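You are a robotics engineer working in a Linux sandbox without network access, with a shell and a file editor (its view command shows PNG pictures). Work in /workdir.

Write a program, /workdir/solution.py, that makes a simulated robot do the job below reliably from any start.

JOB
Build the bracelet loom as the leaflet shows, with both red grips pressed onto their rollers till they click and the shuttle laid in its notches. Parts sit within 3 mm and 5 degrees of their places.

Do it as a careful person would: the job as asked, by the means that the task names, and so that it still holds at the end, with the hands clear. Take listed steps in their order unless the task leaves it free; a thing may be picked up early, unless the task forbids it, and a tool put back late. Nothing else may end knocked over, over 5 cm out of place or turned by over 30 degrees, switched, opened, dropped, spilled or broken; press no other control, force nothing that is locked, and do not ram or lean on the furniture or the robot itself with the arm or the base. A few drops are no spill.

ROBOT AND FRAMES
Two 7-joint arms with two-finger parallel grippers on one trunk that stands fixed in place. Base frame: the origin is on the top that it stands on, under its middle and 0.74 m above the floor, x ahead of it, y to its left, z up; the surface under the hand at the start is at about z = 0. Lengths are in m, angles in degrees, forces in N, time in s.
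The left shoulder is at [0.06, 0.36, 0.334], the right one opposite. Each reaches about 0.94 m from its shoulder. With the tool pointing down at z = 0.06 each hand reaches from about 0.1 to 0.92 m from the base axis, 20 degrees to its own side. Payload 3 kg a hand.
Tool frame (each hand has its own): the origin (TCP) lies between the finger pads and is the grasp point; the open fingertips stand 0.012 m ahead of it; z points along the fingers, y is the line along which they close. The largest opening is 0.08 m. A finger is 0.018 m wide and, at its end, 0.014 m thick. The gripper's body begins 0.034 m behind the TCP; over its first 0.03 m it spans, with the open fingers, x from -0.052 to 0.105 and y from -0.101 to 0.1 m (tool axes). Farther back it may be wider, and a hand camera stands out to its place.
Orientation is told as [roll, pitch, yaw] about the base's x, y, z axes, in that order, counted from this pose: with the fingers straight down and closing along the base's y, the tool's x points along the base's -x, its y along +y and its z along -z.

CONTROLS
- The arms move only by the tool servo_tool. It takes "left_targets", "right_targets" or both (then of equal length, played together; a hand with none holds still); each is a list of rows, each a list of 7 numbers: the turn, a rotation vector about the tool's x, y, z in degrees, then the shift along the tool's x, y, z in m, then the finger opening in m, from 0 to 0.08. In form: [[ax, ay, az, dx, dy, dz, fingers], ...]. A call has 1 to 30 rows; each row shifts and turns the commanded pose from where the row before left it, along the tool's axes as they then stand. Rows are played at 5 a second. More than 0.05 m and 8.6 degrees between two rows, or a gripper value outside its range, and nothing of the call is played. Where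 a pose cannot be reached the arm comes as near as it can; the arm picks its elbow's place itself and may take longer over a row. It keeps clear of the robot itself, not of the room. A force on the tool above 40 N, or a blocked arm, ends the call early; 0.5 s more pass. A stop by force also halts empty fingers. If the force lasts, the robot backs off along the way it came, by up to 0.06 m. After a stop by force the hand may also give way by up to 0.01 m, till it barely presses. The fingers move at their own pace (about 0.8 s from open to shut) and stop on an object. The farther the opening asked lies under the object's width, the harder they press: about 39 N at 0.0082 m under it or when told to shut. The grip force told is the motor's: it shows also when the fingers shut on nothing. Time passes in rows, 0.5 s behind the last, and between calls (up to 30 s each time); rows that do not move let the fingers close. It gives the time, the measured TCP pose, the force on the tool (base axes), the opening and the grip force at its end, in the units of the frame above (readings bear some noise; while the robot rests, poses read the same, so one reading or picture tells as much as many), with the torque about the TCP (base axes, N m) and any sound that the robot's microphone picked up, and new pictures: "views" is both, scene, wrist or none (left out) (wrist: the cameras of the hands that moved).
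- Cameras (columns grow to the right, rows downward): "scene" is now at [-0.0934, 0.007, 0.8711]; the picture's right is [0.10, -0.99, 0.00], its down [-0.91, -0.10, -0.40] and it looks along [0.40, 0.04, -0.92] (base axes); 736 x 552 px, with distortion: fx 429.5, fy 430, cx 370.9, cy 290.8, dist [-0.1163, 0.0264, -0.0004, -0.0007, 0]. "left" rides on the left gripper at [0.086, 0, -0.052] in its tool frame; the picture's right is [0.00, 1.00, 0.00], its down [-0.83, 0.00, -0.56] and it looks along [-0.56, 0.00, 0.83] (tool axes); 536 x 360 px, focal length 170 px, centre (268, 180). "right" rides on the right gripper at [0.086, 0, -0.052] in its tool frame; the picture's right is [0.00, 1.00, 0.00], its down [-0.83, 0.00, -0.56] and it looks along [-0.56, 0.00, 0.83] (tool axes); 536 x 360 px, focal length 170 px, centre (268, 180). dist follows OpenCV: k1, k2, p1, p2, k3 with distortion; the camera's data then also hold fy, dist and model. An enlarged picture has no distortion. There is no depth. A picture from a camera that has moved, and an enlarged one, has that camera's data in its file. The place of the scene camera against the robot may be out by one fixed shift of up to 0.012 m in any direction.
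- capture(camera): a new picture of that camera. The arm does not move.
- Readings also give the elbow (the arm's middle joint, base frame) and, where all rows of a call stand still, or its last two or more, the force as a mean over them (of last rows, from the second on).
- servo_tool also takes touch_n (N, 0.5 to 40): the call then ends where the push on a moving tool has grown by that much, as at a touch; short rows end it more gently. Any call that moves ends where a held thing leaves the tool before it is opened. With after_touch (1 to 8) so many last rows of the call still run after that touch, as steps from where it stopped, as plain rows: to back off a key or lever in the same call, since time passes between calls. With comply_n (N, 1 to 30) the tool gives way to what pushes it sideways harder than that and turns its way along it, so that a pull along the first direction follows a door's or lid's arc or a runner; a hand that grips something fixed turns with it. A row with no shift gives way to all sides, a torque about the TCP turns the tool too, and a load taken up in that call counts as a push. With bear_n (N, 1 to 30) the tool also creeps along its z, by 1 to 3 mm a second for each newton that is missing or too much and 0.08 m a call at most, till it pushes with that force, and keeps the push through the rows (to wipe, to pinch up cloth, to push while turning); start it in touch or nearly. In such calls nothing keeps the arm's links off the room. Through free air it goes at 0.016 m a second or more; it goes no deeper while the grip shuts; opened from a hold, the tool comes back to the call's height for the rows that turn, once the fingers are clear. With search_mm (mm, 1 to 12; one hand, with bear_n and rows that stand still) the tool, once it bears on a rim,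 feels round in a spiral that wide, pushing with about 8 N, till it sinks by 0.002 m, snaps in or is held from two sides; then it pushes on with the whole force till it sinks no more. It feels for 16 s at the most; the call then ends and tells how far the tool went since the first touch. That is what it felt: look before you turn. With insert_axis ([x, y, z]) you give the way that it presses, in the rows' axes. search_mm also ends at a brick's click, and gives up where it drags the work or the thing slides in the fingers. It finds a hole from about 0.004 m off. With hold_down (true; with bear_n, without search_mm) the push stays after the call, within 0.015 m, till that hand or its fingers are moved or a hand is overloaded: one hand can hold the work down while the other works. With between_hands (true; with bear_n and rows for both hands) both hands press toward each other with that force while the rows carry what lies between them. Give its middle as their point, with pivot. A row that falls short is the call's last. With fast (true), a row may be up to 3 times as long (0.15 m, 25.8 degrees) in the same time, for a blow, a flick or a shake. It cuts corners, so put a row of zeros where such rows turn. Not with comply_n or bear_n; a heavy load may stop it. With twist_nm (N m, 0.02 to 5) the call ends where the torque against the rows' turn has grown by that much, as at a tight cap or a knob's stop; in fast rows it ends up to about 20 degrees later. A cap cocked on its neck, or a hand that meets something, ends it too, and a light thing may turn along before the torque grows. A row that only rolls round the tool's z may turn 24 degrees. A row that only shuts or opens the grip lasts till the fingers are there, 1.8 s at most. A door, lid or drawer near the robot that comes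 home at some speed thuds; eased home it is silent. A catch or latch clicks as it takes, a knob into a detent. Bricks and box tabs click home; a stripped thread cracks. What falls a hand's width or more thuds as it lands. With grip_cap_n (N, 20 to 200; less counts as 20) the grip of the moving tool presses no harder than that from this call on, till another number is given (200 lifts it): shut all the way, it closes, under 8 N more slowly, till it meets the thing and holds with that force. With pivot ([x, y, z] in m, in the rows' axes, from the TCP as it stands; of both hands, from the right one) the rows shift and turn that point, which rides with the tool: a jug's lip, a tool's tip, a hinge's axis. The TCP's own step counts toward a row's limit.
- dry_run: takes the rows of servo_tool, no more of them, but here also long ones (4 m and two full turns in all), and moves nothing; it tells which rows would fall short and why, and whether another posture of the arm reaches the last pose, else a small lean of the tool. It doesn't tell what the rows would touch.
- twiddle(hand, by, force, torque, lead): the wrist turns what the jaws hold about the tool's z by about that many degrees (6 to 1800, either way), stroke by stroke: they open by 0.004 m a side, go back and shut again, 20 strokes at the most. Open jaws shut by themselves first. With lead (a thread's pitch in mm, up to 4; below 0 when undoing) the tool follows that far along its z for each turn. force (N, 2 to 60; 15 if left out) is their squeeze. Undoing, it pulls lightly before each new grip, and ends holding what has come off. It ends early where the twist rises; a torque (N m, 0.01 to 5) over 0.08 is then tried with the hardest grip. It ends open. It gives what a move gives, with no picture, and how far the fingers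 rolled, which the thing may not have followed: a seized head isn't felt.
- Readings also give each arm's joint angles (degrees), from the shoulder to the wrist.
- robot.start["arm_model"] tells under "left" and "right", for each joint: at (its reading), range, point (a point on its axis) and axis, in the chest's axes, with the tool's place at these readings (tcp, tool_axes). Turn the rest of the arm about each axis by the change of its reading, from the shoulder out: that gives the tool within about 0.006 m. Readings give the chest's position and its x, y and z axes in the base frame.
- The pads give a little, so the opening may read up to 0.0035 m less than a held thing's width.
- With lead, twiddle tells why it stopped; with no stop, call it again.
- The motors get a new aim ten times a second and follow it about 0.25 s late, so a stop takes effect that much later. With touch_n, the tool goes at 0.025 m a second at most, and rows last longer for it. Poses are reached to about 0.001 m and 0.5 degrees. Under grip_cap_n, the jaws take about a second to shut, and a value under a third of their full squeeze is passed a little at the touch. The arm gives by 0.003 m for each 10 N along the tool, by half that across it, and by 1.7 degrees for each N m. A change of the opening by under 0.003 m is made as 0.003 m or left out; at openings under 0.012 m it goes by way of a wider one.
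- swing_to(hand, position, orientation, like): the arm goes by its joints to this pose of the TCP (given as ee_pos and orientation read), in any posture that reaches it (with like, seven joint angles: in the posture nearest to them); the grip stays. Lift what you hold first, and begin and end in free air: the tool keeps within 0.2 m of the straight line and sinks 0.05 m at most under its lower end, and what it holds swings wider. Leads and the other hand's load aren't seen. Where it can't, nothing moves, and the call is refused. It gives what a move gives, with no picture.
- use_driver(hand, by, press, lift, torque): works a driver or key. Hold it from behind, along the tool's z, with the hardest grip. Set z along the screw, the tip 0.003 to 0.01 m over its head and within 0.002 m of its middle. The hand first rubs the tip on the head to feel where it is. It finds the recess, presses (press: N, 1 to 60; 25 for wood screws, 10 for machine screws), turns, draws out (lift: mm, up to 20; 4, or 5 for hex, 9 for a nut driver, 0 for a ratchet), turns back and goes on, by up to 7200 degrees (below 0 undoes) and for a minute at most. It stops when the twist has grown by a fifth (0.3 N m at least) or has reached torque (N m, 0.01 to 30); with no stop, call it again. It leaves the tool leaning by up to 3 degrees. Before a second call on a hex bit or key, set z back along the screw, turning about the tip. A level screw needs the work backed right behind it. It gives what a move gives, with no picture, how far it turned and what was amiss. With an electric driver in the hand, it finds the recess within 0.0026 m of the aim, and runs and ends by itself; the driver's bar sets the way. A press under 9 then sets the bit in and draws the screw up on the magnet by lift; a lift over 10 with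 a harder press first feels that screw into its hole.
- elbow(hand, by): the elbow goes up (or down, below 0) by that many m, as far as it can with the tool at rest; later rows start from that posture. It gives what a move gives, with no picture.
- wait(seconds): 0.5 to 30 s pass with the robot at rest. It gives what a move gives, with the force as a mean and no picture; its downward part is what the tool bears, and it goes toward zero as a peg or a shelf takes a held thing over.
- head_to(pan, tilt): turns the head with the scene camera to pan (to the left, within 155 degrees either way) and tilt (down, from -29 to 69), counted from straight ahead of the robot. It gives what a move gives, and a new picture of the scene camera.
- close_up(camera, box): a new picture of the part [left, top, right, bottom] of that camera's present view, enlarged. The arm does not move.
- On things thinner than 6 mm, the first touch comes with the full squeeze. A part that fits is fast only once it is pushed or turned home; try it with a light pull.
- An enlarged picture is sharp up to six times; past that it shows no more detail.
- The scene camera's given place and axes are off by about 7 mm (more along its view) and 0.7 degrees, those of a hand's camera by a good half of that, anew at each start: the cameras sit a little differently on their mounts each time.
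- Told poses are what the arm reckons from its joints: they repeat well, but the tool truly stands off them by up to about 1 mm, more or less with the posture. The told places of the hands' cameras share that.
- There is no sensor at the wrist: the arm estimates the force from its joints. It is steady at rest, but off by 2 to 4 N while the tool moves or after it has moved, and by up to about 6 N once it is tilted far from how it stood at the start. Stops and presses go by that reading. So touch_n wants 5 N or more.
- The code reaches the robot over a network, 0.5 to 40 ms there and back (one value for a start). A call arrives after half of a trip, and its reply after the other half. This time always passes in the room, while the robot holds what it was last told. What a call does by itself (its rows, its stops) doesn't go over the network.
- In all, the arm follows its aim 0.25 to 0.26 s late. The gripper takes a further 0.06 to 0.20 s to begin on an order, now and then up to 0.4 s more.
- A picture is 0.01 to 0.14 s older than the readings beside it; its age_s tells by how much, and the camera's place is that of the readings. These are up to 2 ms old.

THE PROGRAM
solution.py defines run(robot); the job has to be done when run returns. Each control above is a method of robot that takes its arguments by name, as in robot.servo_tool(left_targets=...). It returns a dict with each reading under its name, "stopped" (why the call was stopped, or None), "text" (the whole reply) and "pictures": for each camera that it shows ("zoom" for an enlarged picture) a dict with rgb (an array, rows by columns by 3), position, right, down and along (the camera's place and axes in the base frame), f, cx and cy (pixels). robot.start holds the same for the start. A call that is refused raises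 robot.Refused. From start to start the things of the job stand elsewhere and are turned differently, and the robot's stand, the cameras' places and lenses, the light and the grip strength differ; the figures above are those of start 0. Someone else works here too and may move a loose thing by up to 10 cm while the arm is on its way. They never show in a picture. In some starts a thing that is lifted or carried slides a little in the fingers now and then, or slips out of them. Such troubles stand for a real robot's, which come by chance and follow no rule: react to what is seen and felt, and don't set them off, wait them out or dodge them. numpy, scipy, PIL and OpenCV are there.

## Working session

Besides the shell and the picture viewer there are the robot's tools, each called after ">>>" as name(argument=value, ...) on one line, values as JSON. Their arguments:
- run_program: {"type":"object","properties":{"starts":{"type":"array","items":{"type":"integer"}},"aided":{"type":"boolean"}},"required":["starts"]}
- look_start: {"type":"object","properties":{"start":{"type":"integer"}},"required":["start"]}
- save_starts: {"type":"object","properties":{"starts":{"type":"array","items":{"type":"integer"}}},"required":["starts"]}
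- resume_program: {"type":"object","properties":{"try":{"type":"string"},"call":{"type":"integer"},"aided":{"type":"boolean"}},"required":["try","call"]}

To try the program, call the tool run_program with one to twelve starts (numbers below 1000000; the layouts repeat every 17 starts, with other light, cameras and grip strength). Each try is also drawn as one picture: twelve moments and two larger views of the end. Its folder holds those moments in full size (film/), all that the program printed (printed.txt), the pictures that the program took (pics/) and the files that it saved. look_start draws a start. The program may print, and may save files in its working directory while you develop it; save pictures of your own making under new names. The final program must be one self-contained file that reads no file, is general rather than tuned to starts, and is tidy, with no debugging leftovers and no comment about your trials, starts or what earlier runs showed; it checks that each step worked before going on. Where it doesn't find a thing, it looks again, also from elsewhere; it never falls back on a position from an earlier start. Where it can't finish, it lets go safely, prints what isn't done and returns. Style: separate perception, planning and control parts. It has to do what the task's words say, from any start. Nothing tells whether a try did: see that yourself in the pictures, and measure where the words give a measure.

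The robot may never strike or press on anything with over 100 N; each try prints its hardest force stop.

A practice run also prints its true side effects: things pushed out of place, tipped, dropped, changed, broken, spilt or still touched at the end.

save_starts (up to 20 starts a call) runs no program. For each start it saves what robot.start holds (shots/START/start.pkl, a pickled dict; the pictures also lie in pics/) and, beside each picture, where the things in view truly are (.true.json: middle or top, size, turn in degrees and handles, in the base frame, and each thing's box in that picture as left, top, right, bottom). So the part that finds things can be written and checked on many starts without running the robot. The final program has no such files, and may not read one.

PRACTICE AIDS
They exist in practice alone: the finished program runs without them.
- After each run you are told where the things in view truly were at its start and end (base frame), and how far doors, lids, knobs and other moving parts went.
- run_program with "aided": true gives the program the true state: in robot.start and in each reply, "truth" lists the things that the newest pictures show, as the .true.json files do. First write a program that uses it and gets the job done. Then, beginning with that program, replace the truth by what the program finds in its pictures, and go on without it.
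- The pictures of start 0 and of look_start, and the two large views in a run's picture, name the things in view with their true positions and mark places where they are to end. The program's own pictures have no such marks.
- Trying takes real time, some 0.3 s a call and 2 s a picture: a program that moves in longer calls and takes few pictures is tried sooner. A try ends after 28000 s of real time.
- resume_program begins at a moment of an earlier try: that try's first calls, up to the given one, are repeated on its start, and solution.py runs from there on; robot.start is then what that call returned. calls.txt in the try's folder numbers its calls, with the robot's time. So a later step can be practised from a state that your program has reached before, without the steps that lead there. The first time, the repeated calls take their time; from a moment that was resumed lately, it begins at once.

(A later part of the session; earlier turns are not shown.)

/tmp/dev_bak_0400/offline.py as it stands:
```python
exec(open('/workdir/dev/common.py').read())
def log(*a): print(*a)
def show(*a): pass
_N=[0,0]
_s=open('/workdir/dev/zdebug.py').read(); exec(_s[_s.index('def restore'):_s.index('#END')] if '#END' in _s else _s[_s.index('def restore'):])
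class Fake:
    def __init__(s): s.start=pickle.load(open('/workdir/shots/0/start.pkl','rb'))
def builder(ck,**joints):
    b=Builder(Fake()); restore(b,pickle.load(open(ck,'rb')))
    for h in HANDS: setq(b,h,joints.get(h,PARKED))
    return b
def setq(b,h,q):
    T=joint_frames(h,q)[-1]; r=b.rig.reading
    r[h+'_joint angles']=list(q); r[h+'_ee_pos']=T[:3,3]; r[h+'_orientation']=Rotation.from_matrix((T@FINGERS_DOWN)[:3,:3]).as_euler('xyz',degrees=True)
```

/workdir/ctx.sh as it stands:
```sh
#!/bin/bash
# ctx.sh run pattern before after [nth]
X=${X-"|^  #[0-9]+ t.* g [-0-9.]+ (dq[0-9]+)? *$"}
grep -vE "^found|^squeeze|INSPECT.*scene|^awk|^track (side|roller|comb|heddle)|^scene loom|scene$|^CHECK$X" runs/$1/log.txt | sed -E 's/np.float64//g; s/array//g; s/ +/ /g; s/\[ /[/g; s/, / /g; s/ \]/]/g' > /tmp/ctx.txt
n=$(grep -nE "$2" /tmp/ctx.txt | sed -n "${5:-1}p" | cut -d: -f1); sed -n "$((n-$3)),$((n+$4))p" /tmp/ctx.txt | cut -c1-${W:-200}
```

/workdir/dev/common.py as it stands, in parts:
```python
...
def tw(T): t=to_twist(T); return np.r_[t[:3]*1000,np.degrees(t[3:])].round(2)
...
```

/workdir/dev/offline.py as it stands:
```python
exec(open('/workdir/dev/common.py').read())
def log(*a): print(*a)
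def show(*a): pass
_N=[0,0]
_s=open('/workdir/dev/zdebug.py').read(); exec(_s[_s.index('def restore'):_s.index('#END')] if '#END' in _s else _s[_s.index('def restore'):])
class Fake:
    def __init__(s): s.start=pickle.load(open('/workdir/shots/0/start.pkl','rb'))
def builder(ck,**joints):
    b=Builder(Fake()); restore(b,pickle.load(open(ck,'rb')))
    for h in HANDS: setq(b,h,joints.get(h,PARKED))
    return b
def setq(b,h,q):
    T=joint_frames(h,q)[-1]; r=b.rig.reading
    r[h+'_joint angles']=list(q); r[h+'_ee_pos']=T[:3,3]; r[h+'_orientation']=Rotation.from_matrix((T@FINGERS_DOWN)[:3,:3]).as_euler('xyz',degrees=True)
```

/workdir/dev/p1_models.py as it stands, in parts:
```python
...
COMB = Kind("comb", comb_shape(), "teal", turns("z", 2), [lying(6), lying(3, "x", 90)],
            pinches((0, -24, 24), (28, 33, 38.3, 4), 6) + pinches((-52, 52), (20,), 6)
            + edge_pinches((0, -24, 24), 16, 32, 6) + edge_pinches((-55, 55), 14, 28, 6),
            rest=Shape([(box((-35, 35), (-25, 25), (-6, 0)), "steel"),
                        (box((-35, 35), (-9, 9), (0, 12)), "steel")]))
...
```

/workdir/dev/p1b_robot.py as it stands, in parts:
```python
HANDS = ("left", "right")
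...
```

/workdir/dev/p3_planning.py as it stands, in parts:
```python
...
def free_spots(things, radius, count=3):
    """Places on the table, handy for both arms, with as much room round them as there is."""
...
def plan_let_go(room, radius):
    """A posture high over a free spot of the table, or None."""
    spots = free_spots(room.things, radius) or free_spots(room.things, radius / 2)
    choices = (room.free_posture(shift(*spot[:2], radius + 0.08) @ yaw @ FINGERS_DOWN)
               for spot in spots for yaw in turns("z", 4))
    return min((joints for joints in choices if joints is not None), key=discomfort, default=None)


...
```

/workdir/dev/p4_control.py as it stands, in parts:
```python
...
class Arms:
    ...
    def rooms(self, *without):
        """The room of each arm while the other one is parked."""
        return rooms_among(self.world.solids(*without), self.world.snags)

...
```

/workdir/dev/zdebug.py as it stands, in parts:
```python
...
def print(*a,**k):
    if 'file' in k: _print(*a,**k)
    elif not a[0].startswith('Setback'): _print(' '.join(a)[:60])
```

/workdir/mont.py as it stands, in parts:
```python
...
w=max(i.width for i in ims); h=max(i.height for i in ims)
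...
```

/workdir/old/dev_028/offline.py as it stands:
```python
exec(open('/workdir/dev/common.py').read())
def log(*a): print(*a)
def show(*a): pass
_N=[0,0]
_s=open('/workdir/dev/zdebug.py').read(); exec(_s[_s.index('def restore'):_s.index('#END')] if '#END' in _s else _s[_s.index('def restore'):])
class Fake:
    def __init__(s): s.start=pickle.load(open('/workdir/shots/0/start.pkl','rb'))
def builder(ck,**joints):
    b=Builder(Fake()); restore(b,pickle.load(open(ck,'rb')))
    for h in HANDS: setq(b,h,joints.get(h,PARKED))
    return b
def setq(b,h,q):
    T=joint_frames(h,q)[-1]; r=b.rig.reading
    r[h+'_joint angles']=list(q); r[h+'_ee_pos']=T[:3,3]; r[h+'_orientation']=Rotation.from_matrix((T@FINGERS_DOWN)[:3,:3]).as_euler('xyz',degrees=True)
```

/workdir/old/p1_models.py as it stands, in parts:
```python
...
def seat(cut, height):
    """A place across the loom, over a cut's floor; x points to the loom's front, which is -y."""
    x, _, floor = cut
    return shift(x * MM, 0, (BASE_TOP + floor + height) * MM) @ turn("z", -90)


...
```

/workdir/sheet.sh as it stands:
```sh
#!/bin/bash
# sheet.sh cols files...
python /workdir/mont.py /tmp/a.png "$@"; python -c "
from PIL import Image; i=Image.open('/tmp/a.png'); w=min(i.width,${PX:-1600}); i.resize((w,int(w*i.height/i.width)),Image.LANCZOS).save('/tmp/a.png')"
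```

```bash
cd /workdir && cat dev/p2_perception.py
```

```text
# ======================================================================================
# Perception
# ======================================================================================

# A colour is a stroke in the plane of log(red/green) and log(blue/green), counted from the
# table's colour: its two ends and its width.
COLOURS = {
    "wood": ((0.29, -0.35), (0.47, -0.70), 0.10),
    "brown": ((0.30, -0.14), (0.60, -0.51), 0.10),
    "red": ((0.62, -0.12), (1.25, -0.26), 0.15),
    "pink": ((0.55, 0.06), (0.75, 0.17), 0.14),
    "teal": ((-0.32, -0.03), (-0.85, -0.04), 0.18),
    "white": ((0.14, -0.16), (0.24, -0.29), 0.09),
    "steel": ((0.0, 0.0), (0.2, -0.15), 0.15),
    "any": ((0.0, 0.0), (0.1, 0.0), 10.0),
}
# How far a pose may be off before a fit: along its own x, y, z in mm, then round them in degrees.
ON_TABLE, RIGHT_ON_TABLE = (10, 10, 0.5, 0.05, 0.05, 5), (20, 20, 0.01, 0.01, 0.01, 5)
FIRM_IN_HAND, SLID_IN_HAND = (1, 0.8, 1, 0.2, 0.5, 0.3), (10, 0.8, 10, 0.3, 15, 0.4)
ROLLED_IN_HAND = (10, 4, 10, 15, 15, 0.4)
IN_SEAT, ON_AXLE = (1.5, 1, 1, 1.5, 1, 1), (4, 1, 1, 20, 1, 1)
FREE = (10, 10, 10, 10, 10, 10)
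HAND_MOUNT, SCENE_MOUNT = (5, 5, 5, 0.6, 0.6, 0.6), (6, 6, 8, 0.5, 0.5, 0.5)
ARM_PLAY, CAMERA_PLAY = (0.5, 0.5, 0.5, 0.04, 0.04, 0.04), (2, 2, 2, 0.2, 0.2, 0.2)
# How far from its expected place an edge is looked for, round by round.
COARSE = (20 * MM, 12 * MM, 7 * MM)
FINE = (5 * MM, 2.5 * MM, 1.2 * MM, 0.8 * MM)


def ramp(value, start, end):
    """Runs from 0 at start to 1 at end."""
    return np.clip((value - start) / (end - start), 0, 1)


def best_of(trials):
    """Of some tuples that begin with a score, the one that scores most."""
    return max(trials, key=lambda trial: trial[0])


def chroma(rgb):
    logs = np.log(rgb.astype(np.float32) + 4)
    return logs[..., ::2] - logs[..., 1:2]


def table_chroma(rgb):
    """The table is the bluest large thing in view, which gives a camera's colour cast."""
    values = chroma(cv2.GaussianBlur(rgb, (0, 0), 2)).reshape(-1, 2)
    blueness = values[:, 1] - values[:, 0]
    low, high = np.percentile(blueness, (82, 97))
    return np.median(values[(blueness >= low) & (blueness <= high)], axis=0)


class Frame:
    """A pose relative to a parent, which is another frame, a hand's name or None."""

    def __init__(self, local, parent=None):
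        self.local, self.parent = local, parent

    def expected(self):
        """The local pose that a fit keeps near to."""
        return self.local

    def pose(self, tools=None):
        if self.parent is None:
            return self.local
        outer = tools[self.parent] if self.parent in HANDS else self.parent.pose(tools)
        return outer @ self.local

    def chain(self):
        return [self] + (self.parent.chain() if isinstance(self.parent, Frame) else [])


class Correction(Frame):
    """How a camera or a held part truly sits against its reckoned pose."""

    def __init__(self, parent=None):
        super().__init__(IDENTITY, parent)

    def expected(self):
        return IDENTITY


class Body(Frame):
    """A frame that carries a shape."""

    def __init__(self, shape, local=None, parent=None):
        super().__init__(local, parent)
        self.shape = shape


def told_pose(picture, camera, state):
    """Where the robot reckons a camera to be."""
    if camera in HANDS:
        return state.tools[camera] @ HAND_CAMERA
    axes = np.array([picture["right"], picture["down"], picture["along"]]).T
    return make_pose(Rotation.from_matrix(axes).as_matrix(), picture["position"])


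def window_round(picture, points):
    """The part of a camera's picture that holds points, which are given in the camera's frame."""
    flat = points[:, :2] / np.maximum(points[:, 2:], 0.01)
    if picture.get("dist") is not None:
        square = dot(flat, flat)[:, None].clip(max=2)
        flat = flat * (1 + picture["dist"][0] * square + picture["dist"][1] * square ** 2)
    size = np.array(picture["rgb"].shape[1::-1])
    pixels = (flat * picture["f"] + (picture["cx"], picture["cy"])).clip(0, size)
    half = size * np.clip((np.ptp(pixels, axis=0) / size).max(), 1 / 6, 1) / 2
    middle = ((pixels.min(axis=0) + pixels.max(axis=0)) / 2).clip(half, size - half)
    return np.r_[middle - half, middle + half].round().astype(int).tolist()


def padded(shape, pose, margin):
    """Corners of a box that holds a posed shape with a margin to spare."""
    return apply(pose, box(*zip(shape.low - margin, shape.high + margin)) / MM)


class View:
    """A picture without distortion, with its camera and the robot's state at that moment."""

    def __init__(self, picture, camera, mount, cast, state):
        rgb = picture["rgb"]
        self.focal = picture["f"]
        self.centre = np.array([picture["cx"], picture["cy"]]) - 0.5
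        if picture.get("dist") is not None:
            pinhole = np.diag([self.focal, self.focal, 1.0])
            pinhole[:2, 2] = self.centre
            lens = pinhole.copy()
            lens[1, 1] = picture["fy"]
            rgb = cv2.undistort(rgb, lens, np.asarray(picture["dist"], float), None, pinhole)
        self.image = cv2.GaussianBlur(rgb.astype(np.float32), (0, 0), 0.8)
        self.size = np.array(rgb.shape[1::-1])
        self.told = told_pose(picture, camera, state)
        self.mount, self.play, self.state = mount, Correction(), state
        self._chroma, self._misses = chroma(self.image) - cast, {}
        self.shade_leeway = 1.25 + 4 * ramp(self.image.mean(axis=-1), 75, 15) ** 2
        self.covered = self._robot_mask()

    def pose(self):
        return self.told @ self.play.local @ self.mount.local

    def project(self, points):
        seen = apply(inverse(self.pose()), points)
        return seen[..., :2] / np.maximum(seen[..., 2:], 1e-3) * self.focal + self.centre

    def scale(self, place):
        """Pixels to the metre at a place."""
        return self.focal / np.linalg.norm(place - self.pose()[:3, 3])

    def on_plane(self, pixels, height):
        """Where the rays through pixels meet a level plane."""
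        camera, flat = self.pose(), (np.asarray(pixels) - self.centre) / self.focal
        rays = np.concatenate([flat, np.ones_like(flat[..., :1])], axis=-1) @ camera[:3, :3].T
        return camera[:3, 3] + rays * (height - camera[2, 3]) / np.minimum(rays[..., 2:], -1e-6)

    def likeness(self, colour, leeway=1.0):
        """How much each pixel looks like a colour, from 0 to 1."""
        if colour not in self._misses:
            start, end, width = (np.float32(value) for value in COLOURS[colour])
            stroke, offset = end - start, self._chroma - start
            share = np.clip(offset @ stroke / (stroke @ stroke), 0, 1)
            self._misses[colour] = np.linalg.norm(offset - share[..., None] * stroke, axis=-1) / width
        return ramp(self._misses[colour] / leeway, 1, 0.5).astype(np.float32)

    def paint(self, mask, corners, origin=(0, 0)):
        """Fills in the outline of a convex piece, as far as it lies before the camera."""
        depths = apply(inverse(self.pose()), corners)[:, 2:] - 0.02
        ahead = depths[:, 0] > 0
        if ahead.any():
            shares = depths[ahead, None] / (depths[ahead, None] - depths[~ahead])
            cuts = corners[ahead, None] * (1 - shares) + corners[~ahead] * shares
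            pixels = self.project(np.vstack([corners[ahead], cuts.reshape(-1, 3)])) - origin
            cv2.fillConvexPoly(mask, cv2.convexHull(np.int32(np.round(pixels * 16))), 1, shift=4)

    def _robot_mask(self):
        """Pixels that show the robot rather than the table."""
        mask = np.zeros(self.size[::-1], np.uint8)
        for hand in HANDS:
            balls = apply(inverse(self.pose()), arm_balls(hand, self.state.joints[hand]))
            for ball, radius in zip(balls[1:], BALL_RADII[1:]):
                if ball[2] > 1.5 * radius:
                    self.paint(mask, apply(self.pose(), ball + radius * ROUND))
        return mask

    def gripper_solids(self):
        tools, openings = self.state.tools, self.state.openings
        return [solid for hand in HANDS
                for solid in [(PALM, tools[hand]), *finger_solids(tools[hand], openings[hand])]]


ROUND = unit(box((-1, 0, 1), (-1, 0, 1), (-1, 0, 1)))


class Edges:
    """The edges of a body that a view should show, and the evidence for them in the picture."""

    STEP = 0.75

    def __init__(self, view, body, others):
        self.view, self.body = view, body
        shape, pose = body.shape, body.pose(view.state.tools)
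        eye = view.pose()[:3, 3]
        sight = unit(apply(inverse(pose), eye) - shape.edge_points)
        first, second = shape.edge_normals
        facing = np.stack([dot(first, sight), dot(second, sight)])
        # A flat face that is seen at a grazing angle mirrors the room and has no colour of its own.
        rim = (facing - np.where(dot(first, second) < 0.3, 0.1, 0)).prod(axis=0) < 0
        crease = (facing.min(axis=0) > 0.15) & (dot(first, second) < 0.3)
        across = np.cross(shape.edge_directions, sight)
        chosen = (rim | crease) & (np.linalg.norm(across, axis=1) > 0.25)
        across = unit(across * np.sign(dot(across, first + second))[:, None])
        inset = (first + second) / (1 + dot(first, second))[:, None]
        points = shape.edge_points + (rim * shape.bevel)[:, None] * (across - inset)

        world = apply(pose, shape.edge_points)
        pixels = view.project(world)
        chosen &= ((pixels > 4) & (pixels < view.size - 5)).all(axis=1)
        index = np.flatnonzero(chosen)
        index = index[view.covered[tuple(pixels[index].round().astype(int).T[::-1])] == 0]
        solids = [(other.shape, other.pose(view.state.tools)) for other in others if other is not body]
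        for solid, place in [(shape, pose), *solids, *view.gripper_solids()]:
            local = inverse(place)
            index = index[~solid.hides(apply(local, eye), apply(local, world[index]))]
        self.points, self.across, self.rim = points[index], across[index], rim[index]
        self.directions, self.colours = shape.edge_directions[index], shape.edge_colours[index]

    def scan(self, reach, off_colour=0.1):
        """Scores, along the normal of each edge point, how much the picture looks like that edge.

        Sheen can hide a part's colour, so an edge of another colour still counts as off_colour.
        """
        view, pose = self.view, self.body.pose(self.view.state.tools)
        self.world = apply(pose, self.points)
        self.seen = apply(inverse(view.pose()), self.world)
        self.scale = view.focal / np.maximum(self.seen[:, 2], 0.01)
        self.pixels = view.project(self.world)
        along = unit(view.project(apply(pose, self.points + MM * self.directions)) - self.pixels)
        outward = view.project(apply(pose, self.points + MM * self.across)) - self.pixels
        self.normals = unit(outward - along * dot(outward, along)[:, None])
        self.reach = np.clip(reach * self.scale, 2, 50)
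        count = int(self.reach.max() / self.STEP) + 8
        self.offsets = np.arange(-count, count + 1) * self.STEP
        grid = np.float32(self.pixels[:, None] + self.offsets[:, None] * self.normals[:, None])

        def sample(image):
            return cv2.remap(image, grid, None, cv2.INTER_LINEAR, borderMode=cv2.BORDER_REPLICATE)

        profile = sample(view.image)
        self.slope = np.linalg.norm(gaussian_filter1d(profile, 1.2, axis=1, order=1), axis=-1)
        contrast = self.slope / (gaussian_filter1d(profile.mean(axis=-1), 4, axis=1) + 40)
        likeness = np.zeros(grid.shape[:2], np.float32)
        for colour in np.unique(self.colours):
            rows = self.colours == colour
            likeness[rows] = sample(view.likeness(colour, view.shade_leeway))[rows]
        likeness = off_colour + (1 - off_colour) * gaussian_filter1d(likeness, 1.5, axis=1)
        inside, outside = np.roll(likeness, 5, axis=1), np.roll(likeness, -5, axis=1)
        plausible = inside * np.where(self.rim[:, None], 1 - 0.5 * outside, 0.5 * outside)
        peaks = (self.slope >= np.roll(self.slope, 1, 1)) & (self.slope > np.roll(self.slope, -1, 1))
        peaks &= np.abs(self.offsets) <= self.reach[:, None]
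        self.scores = peaks * plausible * contrast ** 2 / (contrast ** 2 + 0.025 ** 2)

    def match(self, expected):
        """Offset in pixels and score of the best edge near an expected offset, for each point."""
        nearness = np.exp(-2 * ((self.offsets - expected[:, None]) / self.reach[:, None]) ** 2)
        best = (self.scores * nearness).argmax(axis=1).clip(1, len(self.offsets) - 2)
        rows = np.arange(len(best))
        before, at, after = (self.slope[rows, best + k] for k in (-1, 0, 1))
        fine = 0.5 * (after - before) / np.maximum(2 * at - before - after, 1e-6)
        return self.offsets[best] + self.STEP * fine.clip(-1, 1), self.scores[rows, best]

    def jacobians(self):
        """How each point moves along its normal when one of the frames under it is moved."""
        view = self.view
        depth = -dot(self.normals, self.seen[:, :2] / self.seen[:, 2:])
        pull = np.c_[self.normals, depth] * self.scale[:, None]
        camera = -np.c_[pull, np.cross(self.seen, pull)]
        found = {view.mount: camera, view.play: camera}
        for frame in self.body.chain():
            pose = frame.pose(view.state.tools)
            local = pull @ view.pose()[:3, :3].T @ pose[:3, :3]
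            found[frame] = np.c_[local, np.cross(apply(inverse(pose), self.world), local)]
        return found


def visible_edges(views, bodies, others):
    edges = [Edges(view, body, others) for view in views for body in bodies]
    return [edge for edge in edges if len(edge.points) > 3]


def fit(views, bodies, spreads, others=(), reaches=FINE):
    """Adjusts frames until the edges of the bodies lie on the edges in the pictures.

    spreads tells for each frame to adjust how far it may be off; others may hide the bodies.
    """
    columns = {frame: slice(6 * k, 6 * k + 6) for k, frame in enumerate(spreads)}
    before = [inverse(frame.expected()) for frame in spreads]
    units = np.repeat([MM, np.radians(1)], 3)
    stiffness = np.concatenate([(np.array(spread) * units) ** -2.0 for spread in spreads.values()])
    for reach in reaches:
        terms = []
        for edges in visible_edges(views, bodies, others):
            edges.scan(reach, 0.3 * ramp(reach, 6 * MM, 2.5 * MM))
            jacobian = np.zeros((len(edges.points), len(stiffness)))
            for frame, block in edges.jacobians().items():
                if frame in columns:
                    jacobian[:, columns[frame]] = block
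            terms.append((edges, jacobian))
        drift = np.concatenate([to_twist(back @ frame.local) for back, frame in zip(before, spreads)])
        step = np.zeros(len(stiffness))
        for tolerance in (1.0, 0.6, 0.4, 0.3):
            normal, gradient = np.diag(stiffness), -stiffness * drift
            for edges, jacobian in terms:
                expected = jacobian @ step
                offsets, scores = edges.match(expected)
                variance = 8 * (0.3 ** 2 + (0.12 * MM * edges.scale) ** 2)
                miss = (offsets - expected) / (tolerance * edges.reach)
                weighted = jacobian.T * (scores ** 2 / variance / (1 + miss ** 2) ** 2)
                normal, gradient = normal + weighted @ jacobian, gradient + weighted @ offsets
            step = np.linalg.solve(normal, gradient)
        for frame, column in columns.items():
            frame.local = frame.local @ from_twist(step[column])


def agreement(views, bodies, others=()):
    """The share of the bodies' visible edges that the pictures bear out, from 0 to 1."""
    found = total = 0.0
    for edges in visible_edges(views, bodies, others):
        edges.scan(0.8 * MM)
        weights = np.where(edges.rim, 1, 0.5)
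        found += ramp(edges.scores.max(axis=1) / weights, 0.1, 0.4) @ weights
        total += weights.sum()
    return found / (total + 4)


WORK_AREA = np.array([(0.0, -0.75), (0.66, 0.7)])


def silhouette(view, shape, pose, colours=COLOURS, corner=(0, 0), size=None):
    """Mask of a shape, or of its pieces of some colours, in a window of the picture."""
    mask = np.zeros((view.size if size is None else size)[::-1], np.uint8)
    for corners, colour in zip(shape.pieces, shape.colours):
        if colour in colours:
            view.paint(mask, apply(pose, corners), corner)
    return mask


def covering(view, bodies, colours=COLOURS):
    """Mask of the robot, the wall and some bodies, or their pieces of some colours."""
    mask, solids = view.covered.copy(), [(body.shape, body.pose(view.state.tools)) for body in bodies]
    for shape, pose in [*solids, *view.gripper_solids(), (WALL, IDENTITY)]:
        mask |= silhouette(view, shape, pose, colours)
    return mask


def unexplained(view, colour, known):
    """Mask of where a view shows a colour that none of the known bodies accounts for."""
    explained = cv2.dilate(covering(view, known, (colour, "any")), None, iterations=2)
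    mask = np.uint8(view.likeness(colour) > 0.5) & ~explained
    return cv2.morphologyEx(mask, cv2.MORPH_OPEN, np.ones((2, 2)))


def patches(view, mask, radius):
    """Middle pixel and half size of each patch that may be a part of some radius, the largest first."""
    stats = cv2.connectedComponentsWithStats(np.uint8(mask))[2][1:]
    for left, top, width, height, area in sorted(stats, key=lambda patch: -patch[4]):
        pixel = np.array([left + width / 2, top + height / 2])
        place = view.on_plane(pixel, 0.02)
        inside = (WORK_AREA[0] < place[:2]).all() and (place[:2] < WORK_AREA[1]).all()
        if inside and area > max(12, (0.2 * radius * view.scale(place)) ** 2):
            yield pixel, min(60, max(width, height) // 2 + 2)


class ColourSearch:
    """Looks for a kind of part anywhere on the table by the patch of colour that it would show."""

    RING = 3

    def __init__(self, view, kind, known):
        self.view, self.kind = view, kind
        self.unseen = covering(view, known) > 0
        self.likeness = np.where(self.unseen, np.float32(0.2), view.likeness(kind.colour))

    def _scores(self, pose, slack):
        """How well the patch fits for each shift of up to slack pixels; 1 is perfect."""
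        pixels = self.view.project(apply(pose, self.kind.shape.corners))
        corner = np.floor(pixels.min(axis=0)).astype(int) - self.RING - 2
        size = np.ceil(pixels.max(axis=0)).astype(int) + self.RING + 3 - corner
        if (size > 2 * self.view.size).any():
            return np.zeros((2 * slack + 1, 2 * slack + 1), np.float32)
        patch = silhouette(self.view, self.kind.shape, pose, [self.kind.colour], corner, size)
        whole = silhouette(self.view, self.kind.shape, pose, COLOURS, corner, size)
        ring = cv2.dilate(whole, None, iterations=self.RING + 1) - cv2.dilate(whole, None)
        inner = patch * cv2.blur(np.float32(patch), (3, 3)) ** 3
        kernel = np.float32(inner / max(inner.sum(), 1) - 0.7 * ring / max(ring.sum(), 1))
        window = cv2.warpAffine(self.likeness, np.c_[np.eye(2), slack - corner].astype(float),
                                tuple((size + 2 * slack).tolist()), flags=cv2.INTER_NEAREST,
                                borderValue=0.2)
        return cv2.matchTemplate(window, kernel, cv2.TM_CCORR)

    def slide(self, pose, slack):
        """The best score near a pose, and the pose shifted there."""
        _, score, _, place = cv2.minMaxLoc(self._scores(pose, slack))
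        middle = apply(pose, self.kind.shape.middle)
        there = self.view.on_plane(self.view.project(middle) + place - slack, middle[2])
        return score, moved(pose, there - middle)

    def is_gone(self, pose):
        """True if the place is in plain view and does not show the part."""
        patch = silhouette(self.view, self.kind.shape, pose, [self.kind.colour]) > 0
        return patch.any() and self.unseen[patch].mean() < 0.25 and self.slide(pose, 2)[0] < 0.3

    def best_turn(self, pixel, slack, lie, yaws=range(0, 360, 10)):
        """Score and pose of the best match near a pixel, for one way to lie."""
        centre = self.kind.shape.middle
        middle = apply(lie, centre)

        def placed(place, yaw):
            return shift(*place[:2]) @ turn("z", yaw) @ shift(*-middle[:2]) @ lie

        place = self.view.on_plane(pixel, middle[2])
        for narrower in (3, 1, 0):
            score, pose, yaw = best_of((*self.slide(placed(place, yaw), slack), yaw) for yaw in yaws)
            place, yaws, slack = apply(pose, centre), yaw + narrower * np.arange(-2, 3), 4
        return score, pose

    def candidates(self, least=0.33):
        """Scores and poses of what may be the part, the likeliest first."""
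        found = [self.best_turn(pixel, slack, lie)
                 for pixel, slack in patches(self.view, self.likeness > 0.5, self.kind.shape.radius)
                 for lie in self.kind.lies]
        return sorted((hit for hit in found if hit[0] > least), key=lambda hit: -hit[0])


class StraySearch:
    """Looks in several views for a part near a place, where it may lie on other things at any slant."""

    SAMPLES = 120

    def __init__(self, views, shape, place, known):
        self.shape, self.place, self.random = shape, place, np.random.default_rng(0)
        telling = np.flatnonzero(~np.isin(shape.edge_colours, ("any", "steel")))
        chosen = self.random.choice(telling, self.SAMPLES, replace=False)
        self.clues, self.count = [], len(views) * self.SAMPLES
        for view, colour in itertools.product(views, np.unique(shape.edge_colours[chosen])):
            points = shape.edge_points[chosen][shape.edge_colours[chosen] == colour]
            plain = view.likeness(colour) > 0.5 + covering(view, known, ["any"])
            masks = plain, unexplained(view, colour, known)
            distances = [cv2.distanceTransform(np.uint8(mask == 0), cv2.DIST_L2, 3) for mask in masks]
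            self.clues.append((view, points, np.array(distances) / view.scale(place), covering(view, known)))

    def scores(self, poses, blur=3 * MM):
        """For each pose the share of the part that falls on its colour; what may be hidden counts less.

        A good deal of that colour has to be such as no known body accounts for.
        """
        borne_out = novel = 0.0
        for view, points, distances, covered in self.clues:
            placed = points @ poses[:, :3, :3].transpose(0, 2, 1) + poses[:, None, :3, 3]
            pixels = view.project(placed).round().astype(int)
            columns, rows = pixels.clip(0, view.size - 1).T
            beyond = np.abs(pixels.T - (columns, rows)).max(axis=0) / view.scale(self.place)
            on_colour, on_novel = ramp(distances[:, rows, columns] + beyond, blur, 0)
            above_table = ramp(placed[..., 2].T, -blur, 0)
            borne_out += (np.maximum(on_colour, 0.35 * covered[rows, columns]) * above_table).sum(axis=0)
            novel += on_novel.sum(axis=0)
        return borne_out / self.count * ramp(novel / self.count, 0, 0.4)

    def _jolted(self, poses, shifts, rotations):
        jolts = np.tile(IDENTITY, (len(poses), 1, 1))
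        jolts[:, :3, :3], jolts[:, :3, 3] = rotations.as_matrix(), shifts + self.shape.middle
        return poses @ jolts @ shift(*-self.shape.middle)

    def candidates(self, starts=3000, climbers=150):
        """Poses that random climbs from many starts end at, the likeliest first."""
        random, radius = self.random, self.shape.radius
        spans = self.shape.high - self.shape.middle
        levers = np.sqrt(spans @ spans - spans ** 2)
        poses = self._jolted(np.tile(shift(*self.place - self.shape.middle), (starts, 1, 1)),
                             random.normal(0, 0.02 + radius / 6, (starts, 3)), Rotation.random(starts, random))
        poses = poses[np.argsort(-self.scores(poses, 0.04))[:climbers]]
        for blur in np.geomspace(0.04, 3 * MM, 25):
            scores = self.scores(poses, blur)
            for _ in range(12):
                shifts, arcs = random.normal(0, blur / 4, (2, climbers, 3))
                trials = self._jolted(poses, shifts, Rotation.from_rotvec(arcs / levers))
                gains = np.maximum(self.scores(trials, blur) - scores, 0)
                poses[gains > 0], scores = trials[gains > 0], scores + gains
        return poses[np.argsort(-scores)]
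```

>>> run_program(starts=[100,101])

```text
start 100: the program ran to its end; ended at 758 s after 554 calls; force stops 0; side effects: none; picture: runs/038_start100/film.png
truly, at the start (base frame, m): loom base middle [0.288, -0.049, 0.011], turned -15.0 degrees; loom side middle [0.36, 0.303, 0.04], turned -80.0 degrees; warp roller middle [0.484, -0.389, 0.013], turned -68.0 degrees; warp comb middle [0.381, -0.264, 0.022], turned -90.0 degrees; loom side middle [0.424, 0.314, 0.04], turned -80.0 degrees; warp roller middle [0.299, -0.515, 0.013], turned -98.0 degrees; warp comb middle [0.431, -0.264, 0.022], turned -90.0 degrees; heddle middle [0.486, -0.264, 0.042], turned -90.0 degrees; shuttle middle [0.261, 0.224, 0.009], turned -108.0 degrees; roller grip middle [0.208, -0.275, 0.011], turned 77.0 degrees; roller grip middle [0.286, -0.253, 0.011], turned -47.0 degrees; leaflet middle [0.622, -0.036, 0.133], turned -90.0 degrees; parts rest middle [0.434, -0.264, 0.009], turned -90.0 degrees; parts rest middle [0.392, 0.308, 0.014], turned -80.0 degrees
truly, at the end (base frame, m): loom base middle [0.288, -0.049, 0.011], turned -15.0 degrees; loom side middle [0.276, -0.093, 0.044], turned 165.0 degrees; warp roller middle [0.189, -0.014, 0.057], turned 165.0 degrees; warp comb middle [0.35, -0.066, 0.074], turned -105.0 degrees; loom side middle [0.3, -0.005, 0.044], turned 165.0 degrees; warp roller middle [0.391, -0.069, 0.057], turned 165.0 degrees; warp comb middle [0.225, -0.032, 0.074], turned -105.0 degrees; heddle middle [0.305, -0.054, 0.066], turned 75.0 degrees; shuttle middle [0.264, -0.043, 0.074], turned 75.0 degrees; roller grip middle [0.204, 0.04, 0.057], turned -15.0 degrees; roller grip middle [0.405, -0.015, 0.057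], turned 165.0 degrees; parts rest middle [0.392, 0.308, 0.014], turned -80.0 degrees; parts rest middle [0.433, -0.264, 0.009], turned -90.0 degrees
The loom is built.

start 101: the program ran to its end; ended at 792 s after 566 calls; force stops 0; side effects: none; picture: runs/038_start101/film.png
truly, at the start (base frame, m): loom base middle [0.374, 0.054, 0.011], turned -65.0 degrees; loom side middle [0.402, 0.383, 0.04], turned -67.0 degrees; warp roller middle [0.276, -0.326, 0.013], turned -87.0 degrees; warp comb middle [0.328, -0.181, 0.022], turned -95.0 degrees; loom side middle [0.462, 0.408, 0.04], turned -67.0 degrees; warp roller middle [0.265, -0.398, 0.013], turned -75.0 degrees; warp comb middle [0.378, -0.186, 0.022], turned -95.0 degrees; heddle middle [0.433, -0.19, 0.042], turned -95.0 degrees; shuttle middle [0.304, 0.406, 0.009], turned 94.0 degrees; roller grip middle [0.24, -0.222, 0.011], turned -26.0 degrees; roller grip middle [0.186, 0.059, 0.011], turned 147.0 degrees; parts rest middle [0.432, 0.396, 0.014], turned -67.0 degrees; leaflet middle [0.61, 0.019, 0.133], turned -91.0 degrees; parts rest middle [0.381, -0.186, 0.009], turned -95.0 degrees
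truly, at the end (base frame, m): loom base middle [0.374, 0.054, 0.011], turned -65.0 degrees; loom side middle [0.333, 0.036, 0.044], turned -65.0 degrees; warp roller middle [0.411, -0.044, 0.057], turned -66.0 degrees; warp comb middle [0.347, 0.114, 0.074], turned -156.0 degrees; loom side middle [0.415, 0.073, 0.044], turned -65.0 degrees; warp roller middle [0.323, 0.147, 0.057], turned -66.0 degrees; warp comb middle [0.401, -0.004, 0.074], turned -155.0 degrees; heddle middle [0.366, 0.071, 0.066], turned 25.0 degrees; shuttle middle [0.384, 0.032, 0.074], turned 25.0 degrees; roller grip middle [0.271, 0.123, 0.057], turned -66.0 degrees; roller grip middle [0.36, -0.067, 0.057], turned -66.0 degrees; parts rest middle [0.432, 0.396, 0.014], turned -67.0 degrees
The loom is built.
```

View /workdir/runs/038_start100/film.png

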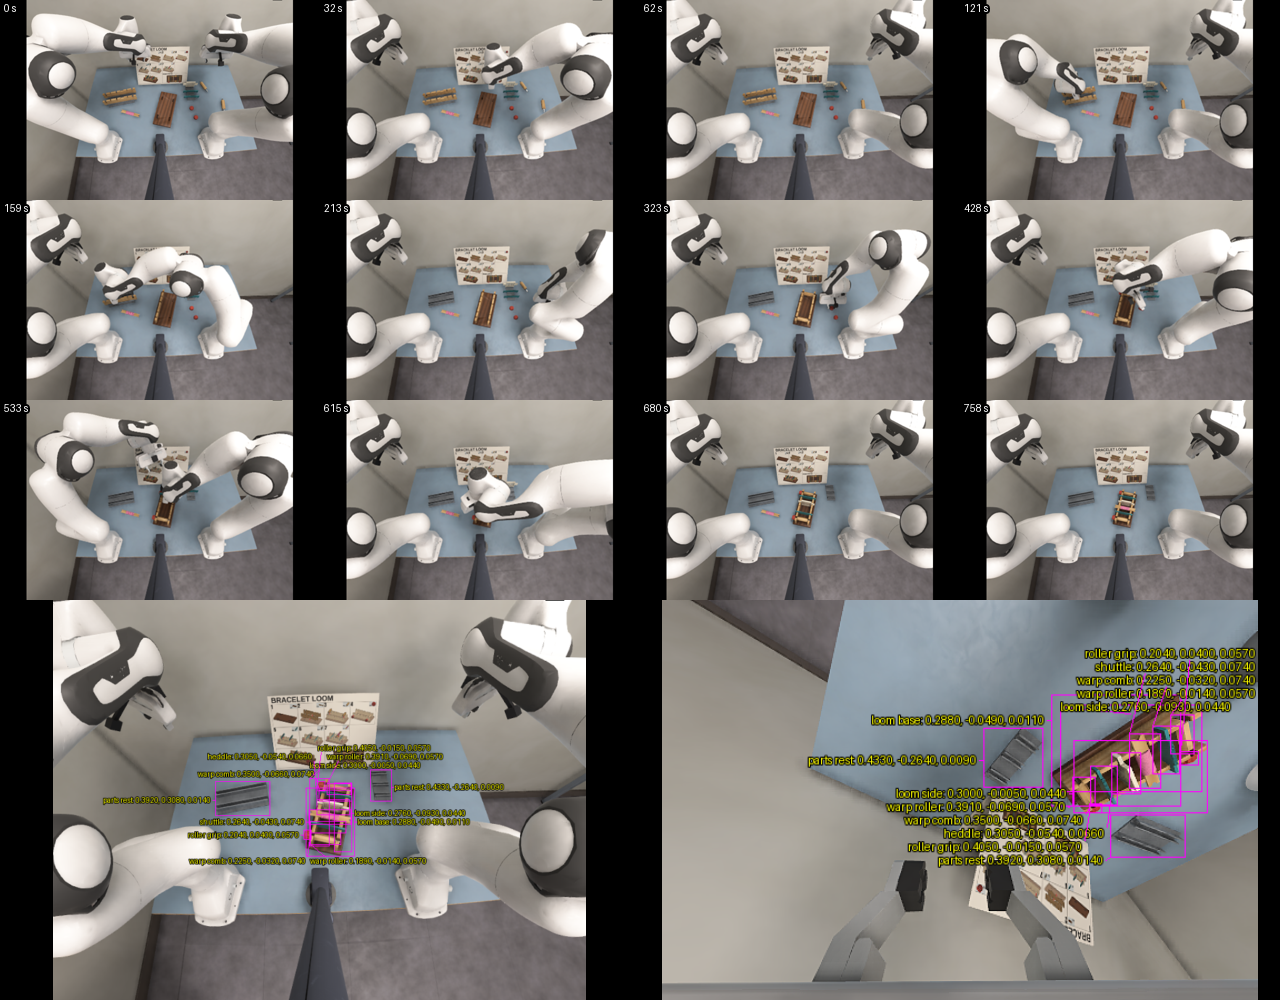

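```bash
cd /workdir && cp solution.py old/clean_038.py && ls runs/038_start100 runs/038_start100/film | head -40; ls runs/037_start38/ck*; ls runs/037_start43/ck*; cat /tmp/t26.py
```

```text
runs/038_start100:
calls.txt
film
film.png
pics
printed.txt
solution.py

runs/038_start100/film:
00_0s.png
01_32s.png
02_62s.png
03_121s.png
04_159s.png
05_213s.png
06_323s.png
07_428s.png
08_533s.png
09_615s.png
10_680s.png
11_758s.png
runs/037_start38/ck130.pkl
runs/037_start38/ck168.pkl
runs/037_start38/ck184.pkl
runs/037_start38/ck200.pkl
runs/037_start38/ck235.pkl
runs/037_start38/ck276.pkl
runs/037_start38/ck319.pkl
runs/037_start38/ck358.pkl
runs/037_start38/ck378.pkl
runs/037_start38/ck382.pkl
runs/037_start38/ck386.pkl
runs/037_start38/ck390.pkl
runs/037_start38/ck394.pkl
runs/037_start38/ck398.pkl
runs/037_start38/ck402.pkl
runs/037_start38/ck406.pkl
runs/037_start38/ck410.pkl
runs/037_start38/ck64.pkl
runs/037_start38/ck91.pkl
runs/037_start43/ck105.pkl
runs/037_start43/ck147.pkl
runs/037_start43/ck186.pkl
runs/037_start43/ck201.pkl
runs/037_start43/ck242.pkl
runs/037_start43/ck285.pkl
runs/037_start43/ck323.pkl
runs/037_start43/ck369.pkl
runs/037_start43/ck401.pkl
runs/037_start43/ck442.pkl
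runs/037_start43/ck473.pkl
runs/037_start43/ck495.pkl
runs/037_start43/ck523.pkl
runs/037_start43/ck568.pkl
runs/037_start43/ck601.pkl
runs/037_start43/ck620.pkl
runs/037_start43/ck637.pkl
runs/037_start43/ck64.pkl
runs/037_start43/ck654.pkl
runs/037_start43/ck657.pkl
runs/037_start43/ck660.pkl
runs/037_start43/ck663.pkl
runs/037_start43/ck666.pkl
runs/037_start43/ck669.pkl
runs/037_start43/ck672.pkl
runs/037_start43/ck675.pkl
runs/037_start43/ck678.pkl
exec(open('/workdir/dev/offline.py').read())
b=builder(f'runs/035_start39/ck235.pkl'); w=b.world; w.snags=[]
p=w.loose(SHUTTLE)[0]; rooms=b.arms.rooms(p); print(tw(p.local))
hs=all_holds(rooms,SHUTTLE,p.local)
for h in hs:
    s=h.station; r=rooms[h.hand]; print(h.hand,round(h.cost,1),tw(s.tool),s.hover_joints.round(),r.arm_gap(s.hover_joints,s.opening),s.lane)
    t=time.time(); print([r.path(PARKED,s.hover_joints,s.opening,(),e) is not None for e in (2,3)],time.time()-t)
    T=tool_at(h.hand,s.hover_joints)
    for d in ((.05,0,0),(.1,0,0),(.15,0,0),(.1,0,.05),(0,0,.1),(0,0,.2)):
        q=nearest_posture(h.hand,moved(T,np.array(d)),s.hover_joints); print(d,None if q is None else (round(discomfort(q),1),[round(r.arm_gap(x,s.opening)*1000) for x in np.linspace(s.hover_joints,q,8)]))
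t=time.time(); d=plan_drag(rooms,SHUTTLE,p.local,(.025,.05,.1)); print(d and (d.hand,d.stroke,d.cost),time.time()-t)
if d: print([rooms[d.hand].path(PARKED,d.station.hover_joints,0,(),e) is not None for e in (2,3)])
```

```bash
cd /workdir && cat dev/common.py; cat > /tmp/t30.py <<'EOF'
exec(open('/workdir/dev/offline.py').read())
b=builder('runs/037_start38/ck382.pkl'); w=b.world
for p in w.parts: print(p.kind.name, p.seat and p.seat.name, tw(p.local) if p.parent is None else '')
print(tw(w.base.local))
for h in HANDS:
    room=b.arms.rooms()[h]; r=COMB.shape.radius
    print(h,r,free_spots(room.things,r),free_spots(room.things,r/2), plan_let_go(room,r))
EOF
python /tmp/t30.py; grep -nE "^site|===== slide|^scene loom" runs/037_start38/log.txt | head -14 | cut -c1-200; X="" W=220 ./ctx.sh 037_start38 "===== slide" 0 22 1; PX=1400 ./sheet.sh 2 runs/037_start38/film/11* runs/037_start43/film/11*
```

```text
import pickle,json,time,sys,glob,os
for f in sorted(glob.glob('/workdir/dev/p[0-9]*.py')): exec(compile(open(f).read(),f,'exec'))
from PIL import Image
np.set_printoptions(suppress=True,linewidth=200,precision=3)
def tw(T): t=to_twist(T); return np.r_[t[:3]*1000,np.degrees(t[3:])].round(2)
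def overlay(view,bodies,others=(),s=2,reach=0.001):
    im=cv2.resize(view.image.clip(0,255).astype('u1'),None,fx=s,fy=s,interpolation=cv2.INTER_CUBIC)
    for e in visible_edges([view],bodies,others):
        e.scan(reach); o,sc=e.match(np.zeros(len(e.points)))
        for p,c,r in zip(e.pixels,sc,e.rim):
            cv2.circle(im,tuple((((p+.5)*s-.5)*4).round().astype(int).tolist()),3,((0,255,0) if r else (0,255,255)) if c>.25 else (255,0,0) if r else (255,128,0),-1,cv2.LINE_AA,2)
    return im
def grid(ims,cols,out='/tmp/a.png'):
    h=max(i.shape[0] for i in ims); w=max(i.shape[1] for i in ims); rows=-(-len(ims)//cols)
    W=np.zeros((h*rows,w*cols,3),'u1')
    for k,i in enumerate(ims): W[k//cols*h:k//cols*h+i.shape[0],k%cols*w:k%cols*w+i.shape[1]]=i
    Image.fromarray(W).save(out)
def state_of(st):
    return RobotState({h:np.array(st[h+'_joint angles']) for h in HANDS},{h:make_pose(Rotation.from_euler('xyz',st[h+'_orientation'],degrees=True).as_matrix(),st[h+'_ee_pos'])@FINGERS_DOWN for h in HANDS},{h:st[h+'_finger_gap'] for h in HANDS})
def truth_of(s):
    T={}
    for c in ['scene','left','right']:
        for t in json.load(open(f'/workdir/shots/{s}/pics/000_{c}.true.json'))['things']: T[(t['name'],tuple(t['centre']))]=t
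    return list(T.values())
def load_views(run):
    out={}
    with open(run+'/views.pkl','rb') as f:
        while True:
            try: i,p,cam,m,cast,st=pickle.load(f)
            except EOFError: break
            out[i]=(p,cam,m,cast,st)
    return out
def mkview(rec,mounts=None):
    p,cam,m,cast,st=rec; p=dict(p,rgb=cv2.imdecode(p['rgb'],1))
    v=View(p,cam,mounts[cam] if mounts else Frame(m),cast,RobotState(**st)); v.camera=cam; return v
shuttle None [159.22  72.51   8.6    0.     0.    62.11]
side front side 
side back side 
grip None [ 240.89 -291.63    7.    -17.9    88.7    17.9 ]
grip None [480.  440.   16.4  -0.   -0.  -90. ]
comb None [ 330.35 -311.89    6.      0.      0.     83.62]
heddle None [ 434.58 -323.57    6.      0.      0.     83.59]
roller left roller 
roller None [ 403.56 -349.47   19.22  -39.51  -35.75   74.5 ]
comb None 
[ 274.87  -98.09    0.     -0.     -0.   -136.38]
left 0.06809552114493286 [array([0.34, 0.44, 0.  ])] [array([0.32, 0.42, 0.  ]), array([0.24, 0.2 , 0.  ]), array([0.22, 0.04, 0.  ])] None
right 0.06809552114493286 [array([0.34, 0.44, 0.  ])] [array([0.32, 0.42, 0.  ]), array([0.24, 0.2 , 0.  ]), array([0.22, 0.04, 0.  ])] None
80:scene loom [0.97] [ 0.52 -0.47 -1.   -0.38 -0.29 -0.01]
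83:site 36.2 [37.7  18.51  0.    0.    0.   23.  ]
84:site 29.3 [-37.7  -18.51   0.     0.     0.    23.  ]
122:scene loom [0.97] [ 0.08 -0.18 -1.36 -0.01 -0.02  0.01]
181:scene loom [0.91] [-1.14 -0.21 -1.65  0.03 -0.02  0.12]
234:scene loom [0.92] [-0.84 -0.31 -0.79  0.05 -0.01  0.1 ]
238:===== slide
254:scene loom [0.91] [ 3.25 -0.12 -0.48  0.01 -0.03 -3.07]
257:site 13.1 [-41.6   -5.75   0.     0.     0.    23.  ]
259:===== slide
275:scene loom [0.89] [ 3.41 -0.77  0.58 -0.01  0.03 -3.28]
278:site 8.3 [0. 0. 0. 0. 0. 0.]
309:scene loom [0.89] [ 0.02  0.12  0.53 -0.01  0.03 -0.  ]
348:scene loom [0.9] [-0.01  0.02  0.53 -0.    0.03 -0.  ]
===== slide
 #169 t248.9 swing_to left 0 [0.2988 0.0084 0.2255] [-1.2 5.8 -144.5] F [-1.4 0.2 1.1] M [0.07 0.0 -0.13] g 0.0339 dq1 
 #170 t250.3 swing_to left 0 [0.2071 -0.093 0.1278] [-0.1 -0.1 -172.6] F [-0.9 0.3 0.4] M [0.04 0.02 0.11] g 0.0339 dq2 
 #172 view 73 left
loom 0.94 base [1.01 0.57 -0.24 -0.04 -0.03 -0.11] play [0. 0. 0. 0. 0. 0.]
 #173 t252.4 servo_tool left 2 [0.2066 -0.0937 0.0979] [0.0 -0.2 -172.5] F [-1.8 0.2 1.2] M [0.05 -0.21 0.13] g 0.0339 
 #174 t254.5 servo_tool left 2 {'touch_n': 7} [0.2063 -0.0937 0.058] [0.1 -0.2 -172.5] F [-0.9 0.4 0.6] M [0.04 0.16 -0.03] g 0.0339 
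 #175 t255.7 servo_tool left 3 [0.2064 -0.0936 0.0582] [0.1 -0.2 -172.5] F [-0.9 0.4 0.6] M [0.05 0.15 -0.04] g 0.0339 
 #176 t257.0 servo_tool left 2 [0.2064 -0.0935 0.0581] [0.1 -0.2 -172.5] F [-1.0 1.9 3.1] M [0.04 0.41 -0.11] g 0.0118 
 #177 t257.9 servo_tool left 2 [0.2064 -0.0936 0.0581] [0.0 -0.2 -172.5] F [-0.8 1.1 1.1] M [-0.04 0.08 0.02] g 0.0118 
 #178 t263.4 servo_tool left 25 {'touch_n': 21} [0.2238 -0.0772 0.059] [-0.1 0.0 -150.5] F [-4.6 -1.2 -0.1] M [-0.06 -0.15 -0.47] g 0.0128 
 #179 t265.1 servo_tool left 4 {'touch_n': 7} [0.224 -0.077 0.058] [0.0 0.3 -151.0] F [-4.5 -0.9 1.2] M [0.0 0.01 -0.36] g 0.0128 STOP stopped in row 4 (left hand): touch 
 #180 t266.4 servo_tool left 2 [0.225 -0.0763 0.058] [0.0 0.3 -149.4] F [-1.7 0.0 0.3] M [0.06 -0.18 -0.01] g 0.0336 
 #181 t267.9 servo_tool left 5 [0.2254 -0.076 0.1276] [-0.2 -0.1 -149.4] F [-2.3 -0.5 1.0] M [-0.04 -0.09 0.16] g 0.0336 
 #182 t270.0 swing_to left 0 [0.4188 0.437 0.4141] [-0.2 0.0 -33.1] F [-1.7 -0.2 0.3] M [-0.06 -0.1 -0.1] g 0.0336 dq1 
scene seats 0.92 0.91
site 13.1 [-41.6 -5.75 0. 0. 0. 23.]
===== slide
 #185 t301.1 swing_to left 0 [0.3113 0.0171 0.2255] [-0.1 5.3 -129.4] F [-0.9 0.6 1.6] M [0.07 -0.04 -0.05] g 0.0336 dq1 
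 #186 t302.5 swing_to left 0 [0.2232 -0.078 0.1285] [-0.2 0.2 -154.1] F [-1.9 0.3 1.2] M [0.07 -0.19 0.27] g 0.0336 dq1 
 #188 view 76 left
loom 0.94 base [1.59 0.26 0.03 -0. 0. -0.07] play [0. 0. 0. 0. 0. 0.]
 #189 t304.6 servo_tool left 2 [0.2225 -0.0782 0.0979] [0.0 0.0 -154.1] F [-2.0 1.1 0.3] M [-0.12 -0.19 0.14] g 0.0336 
```

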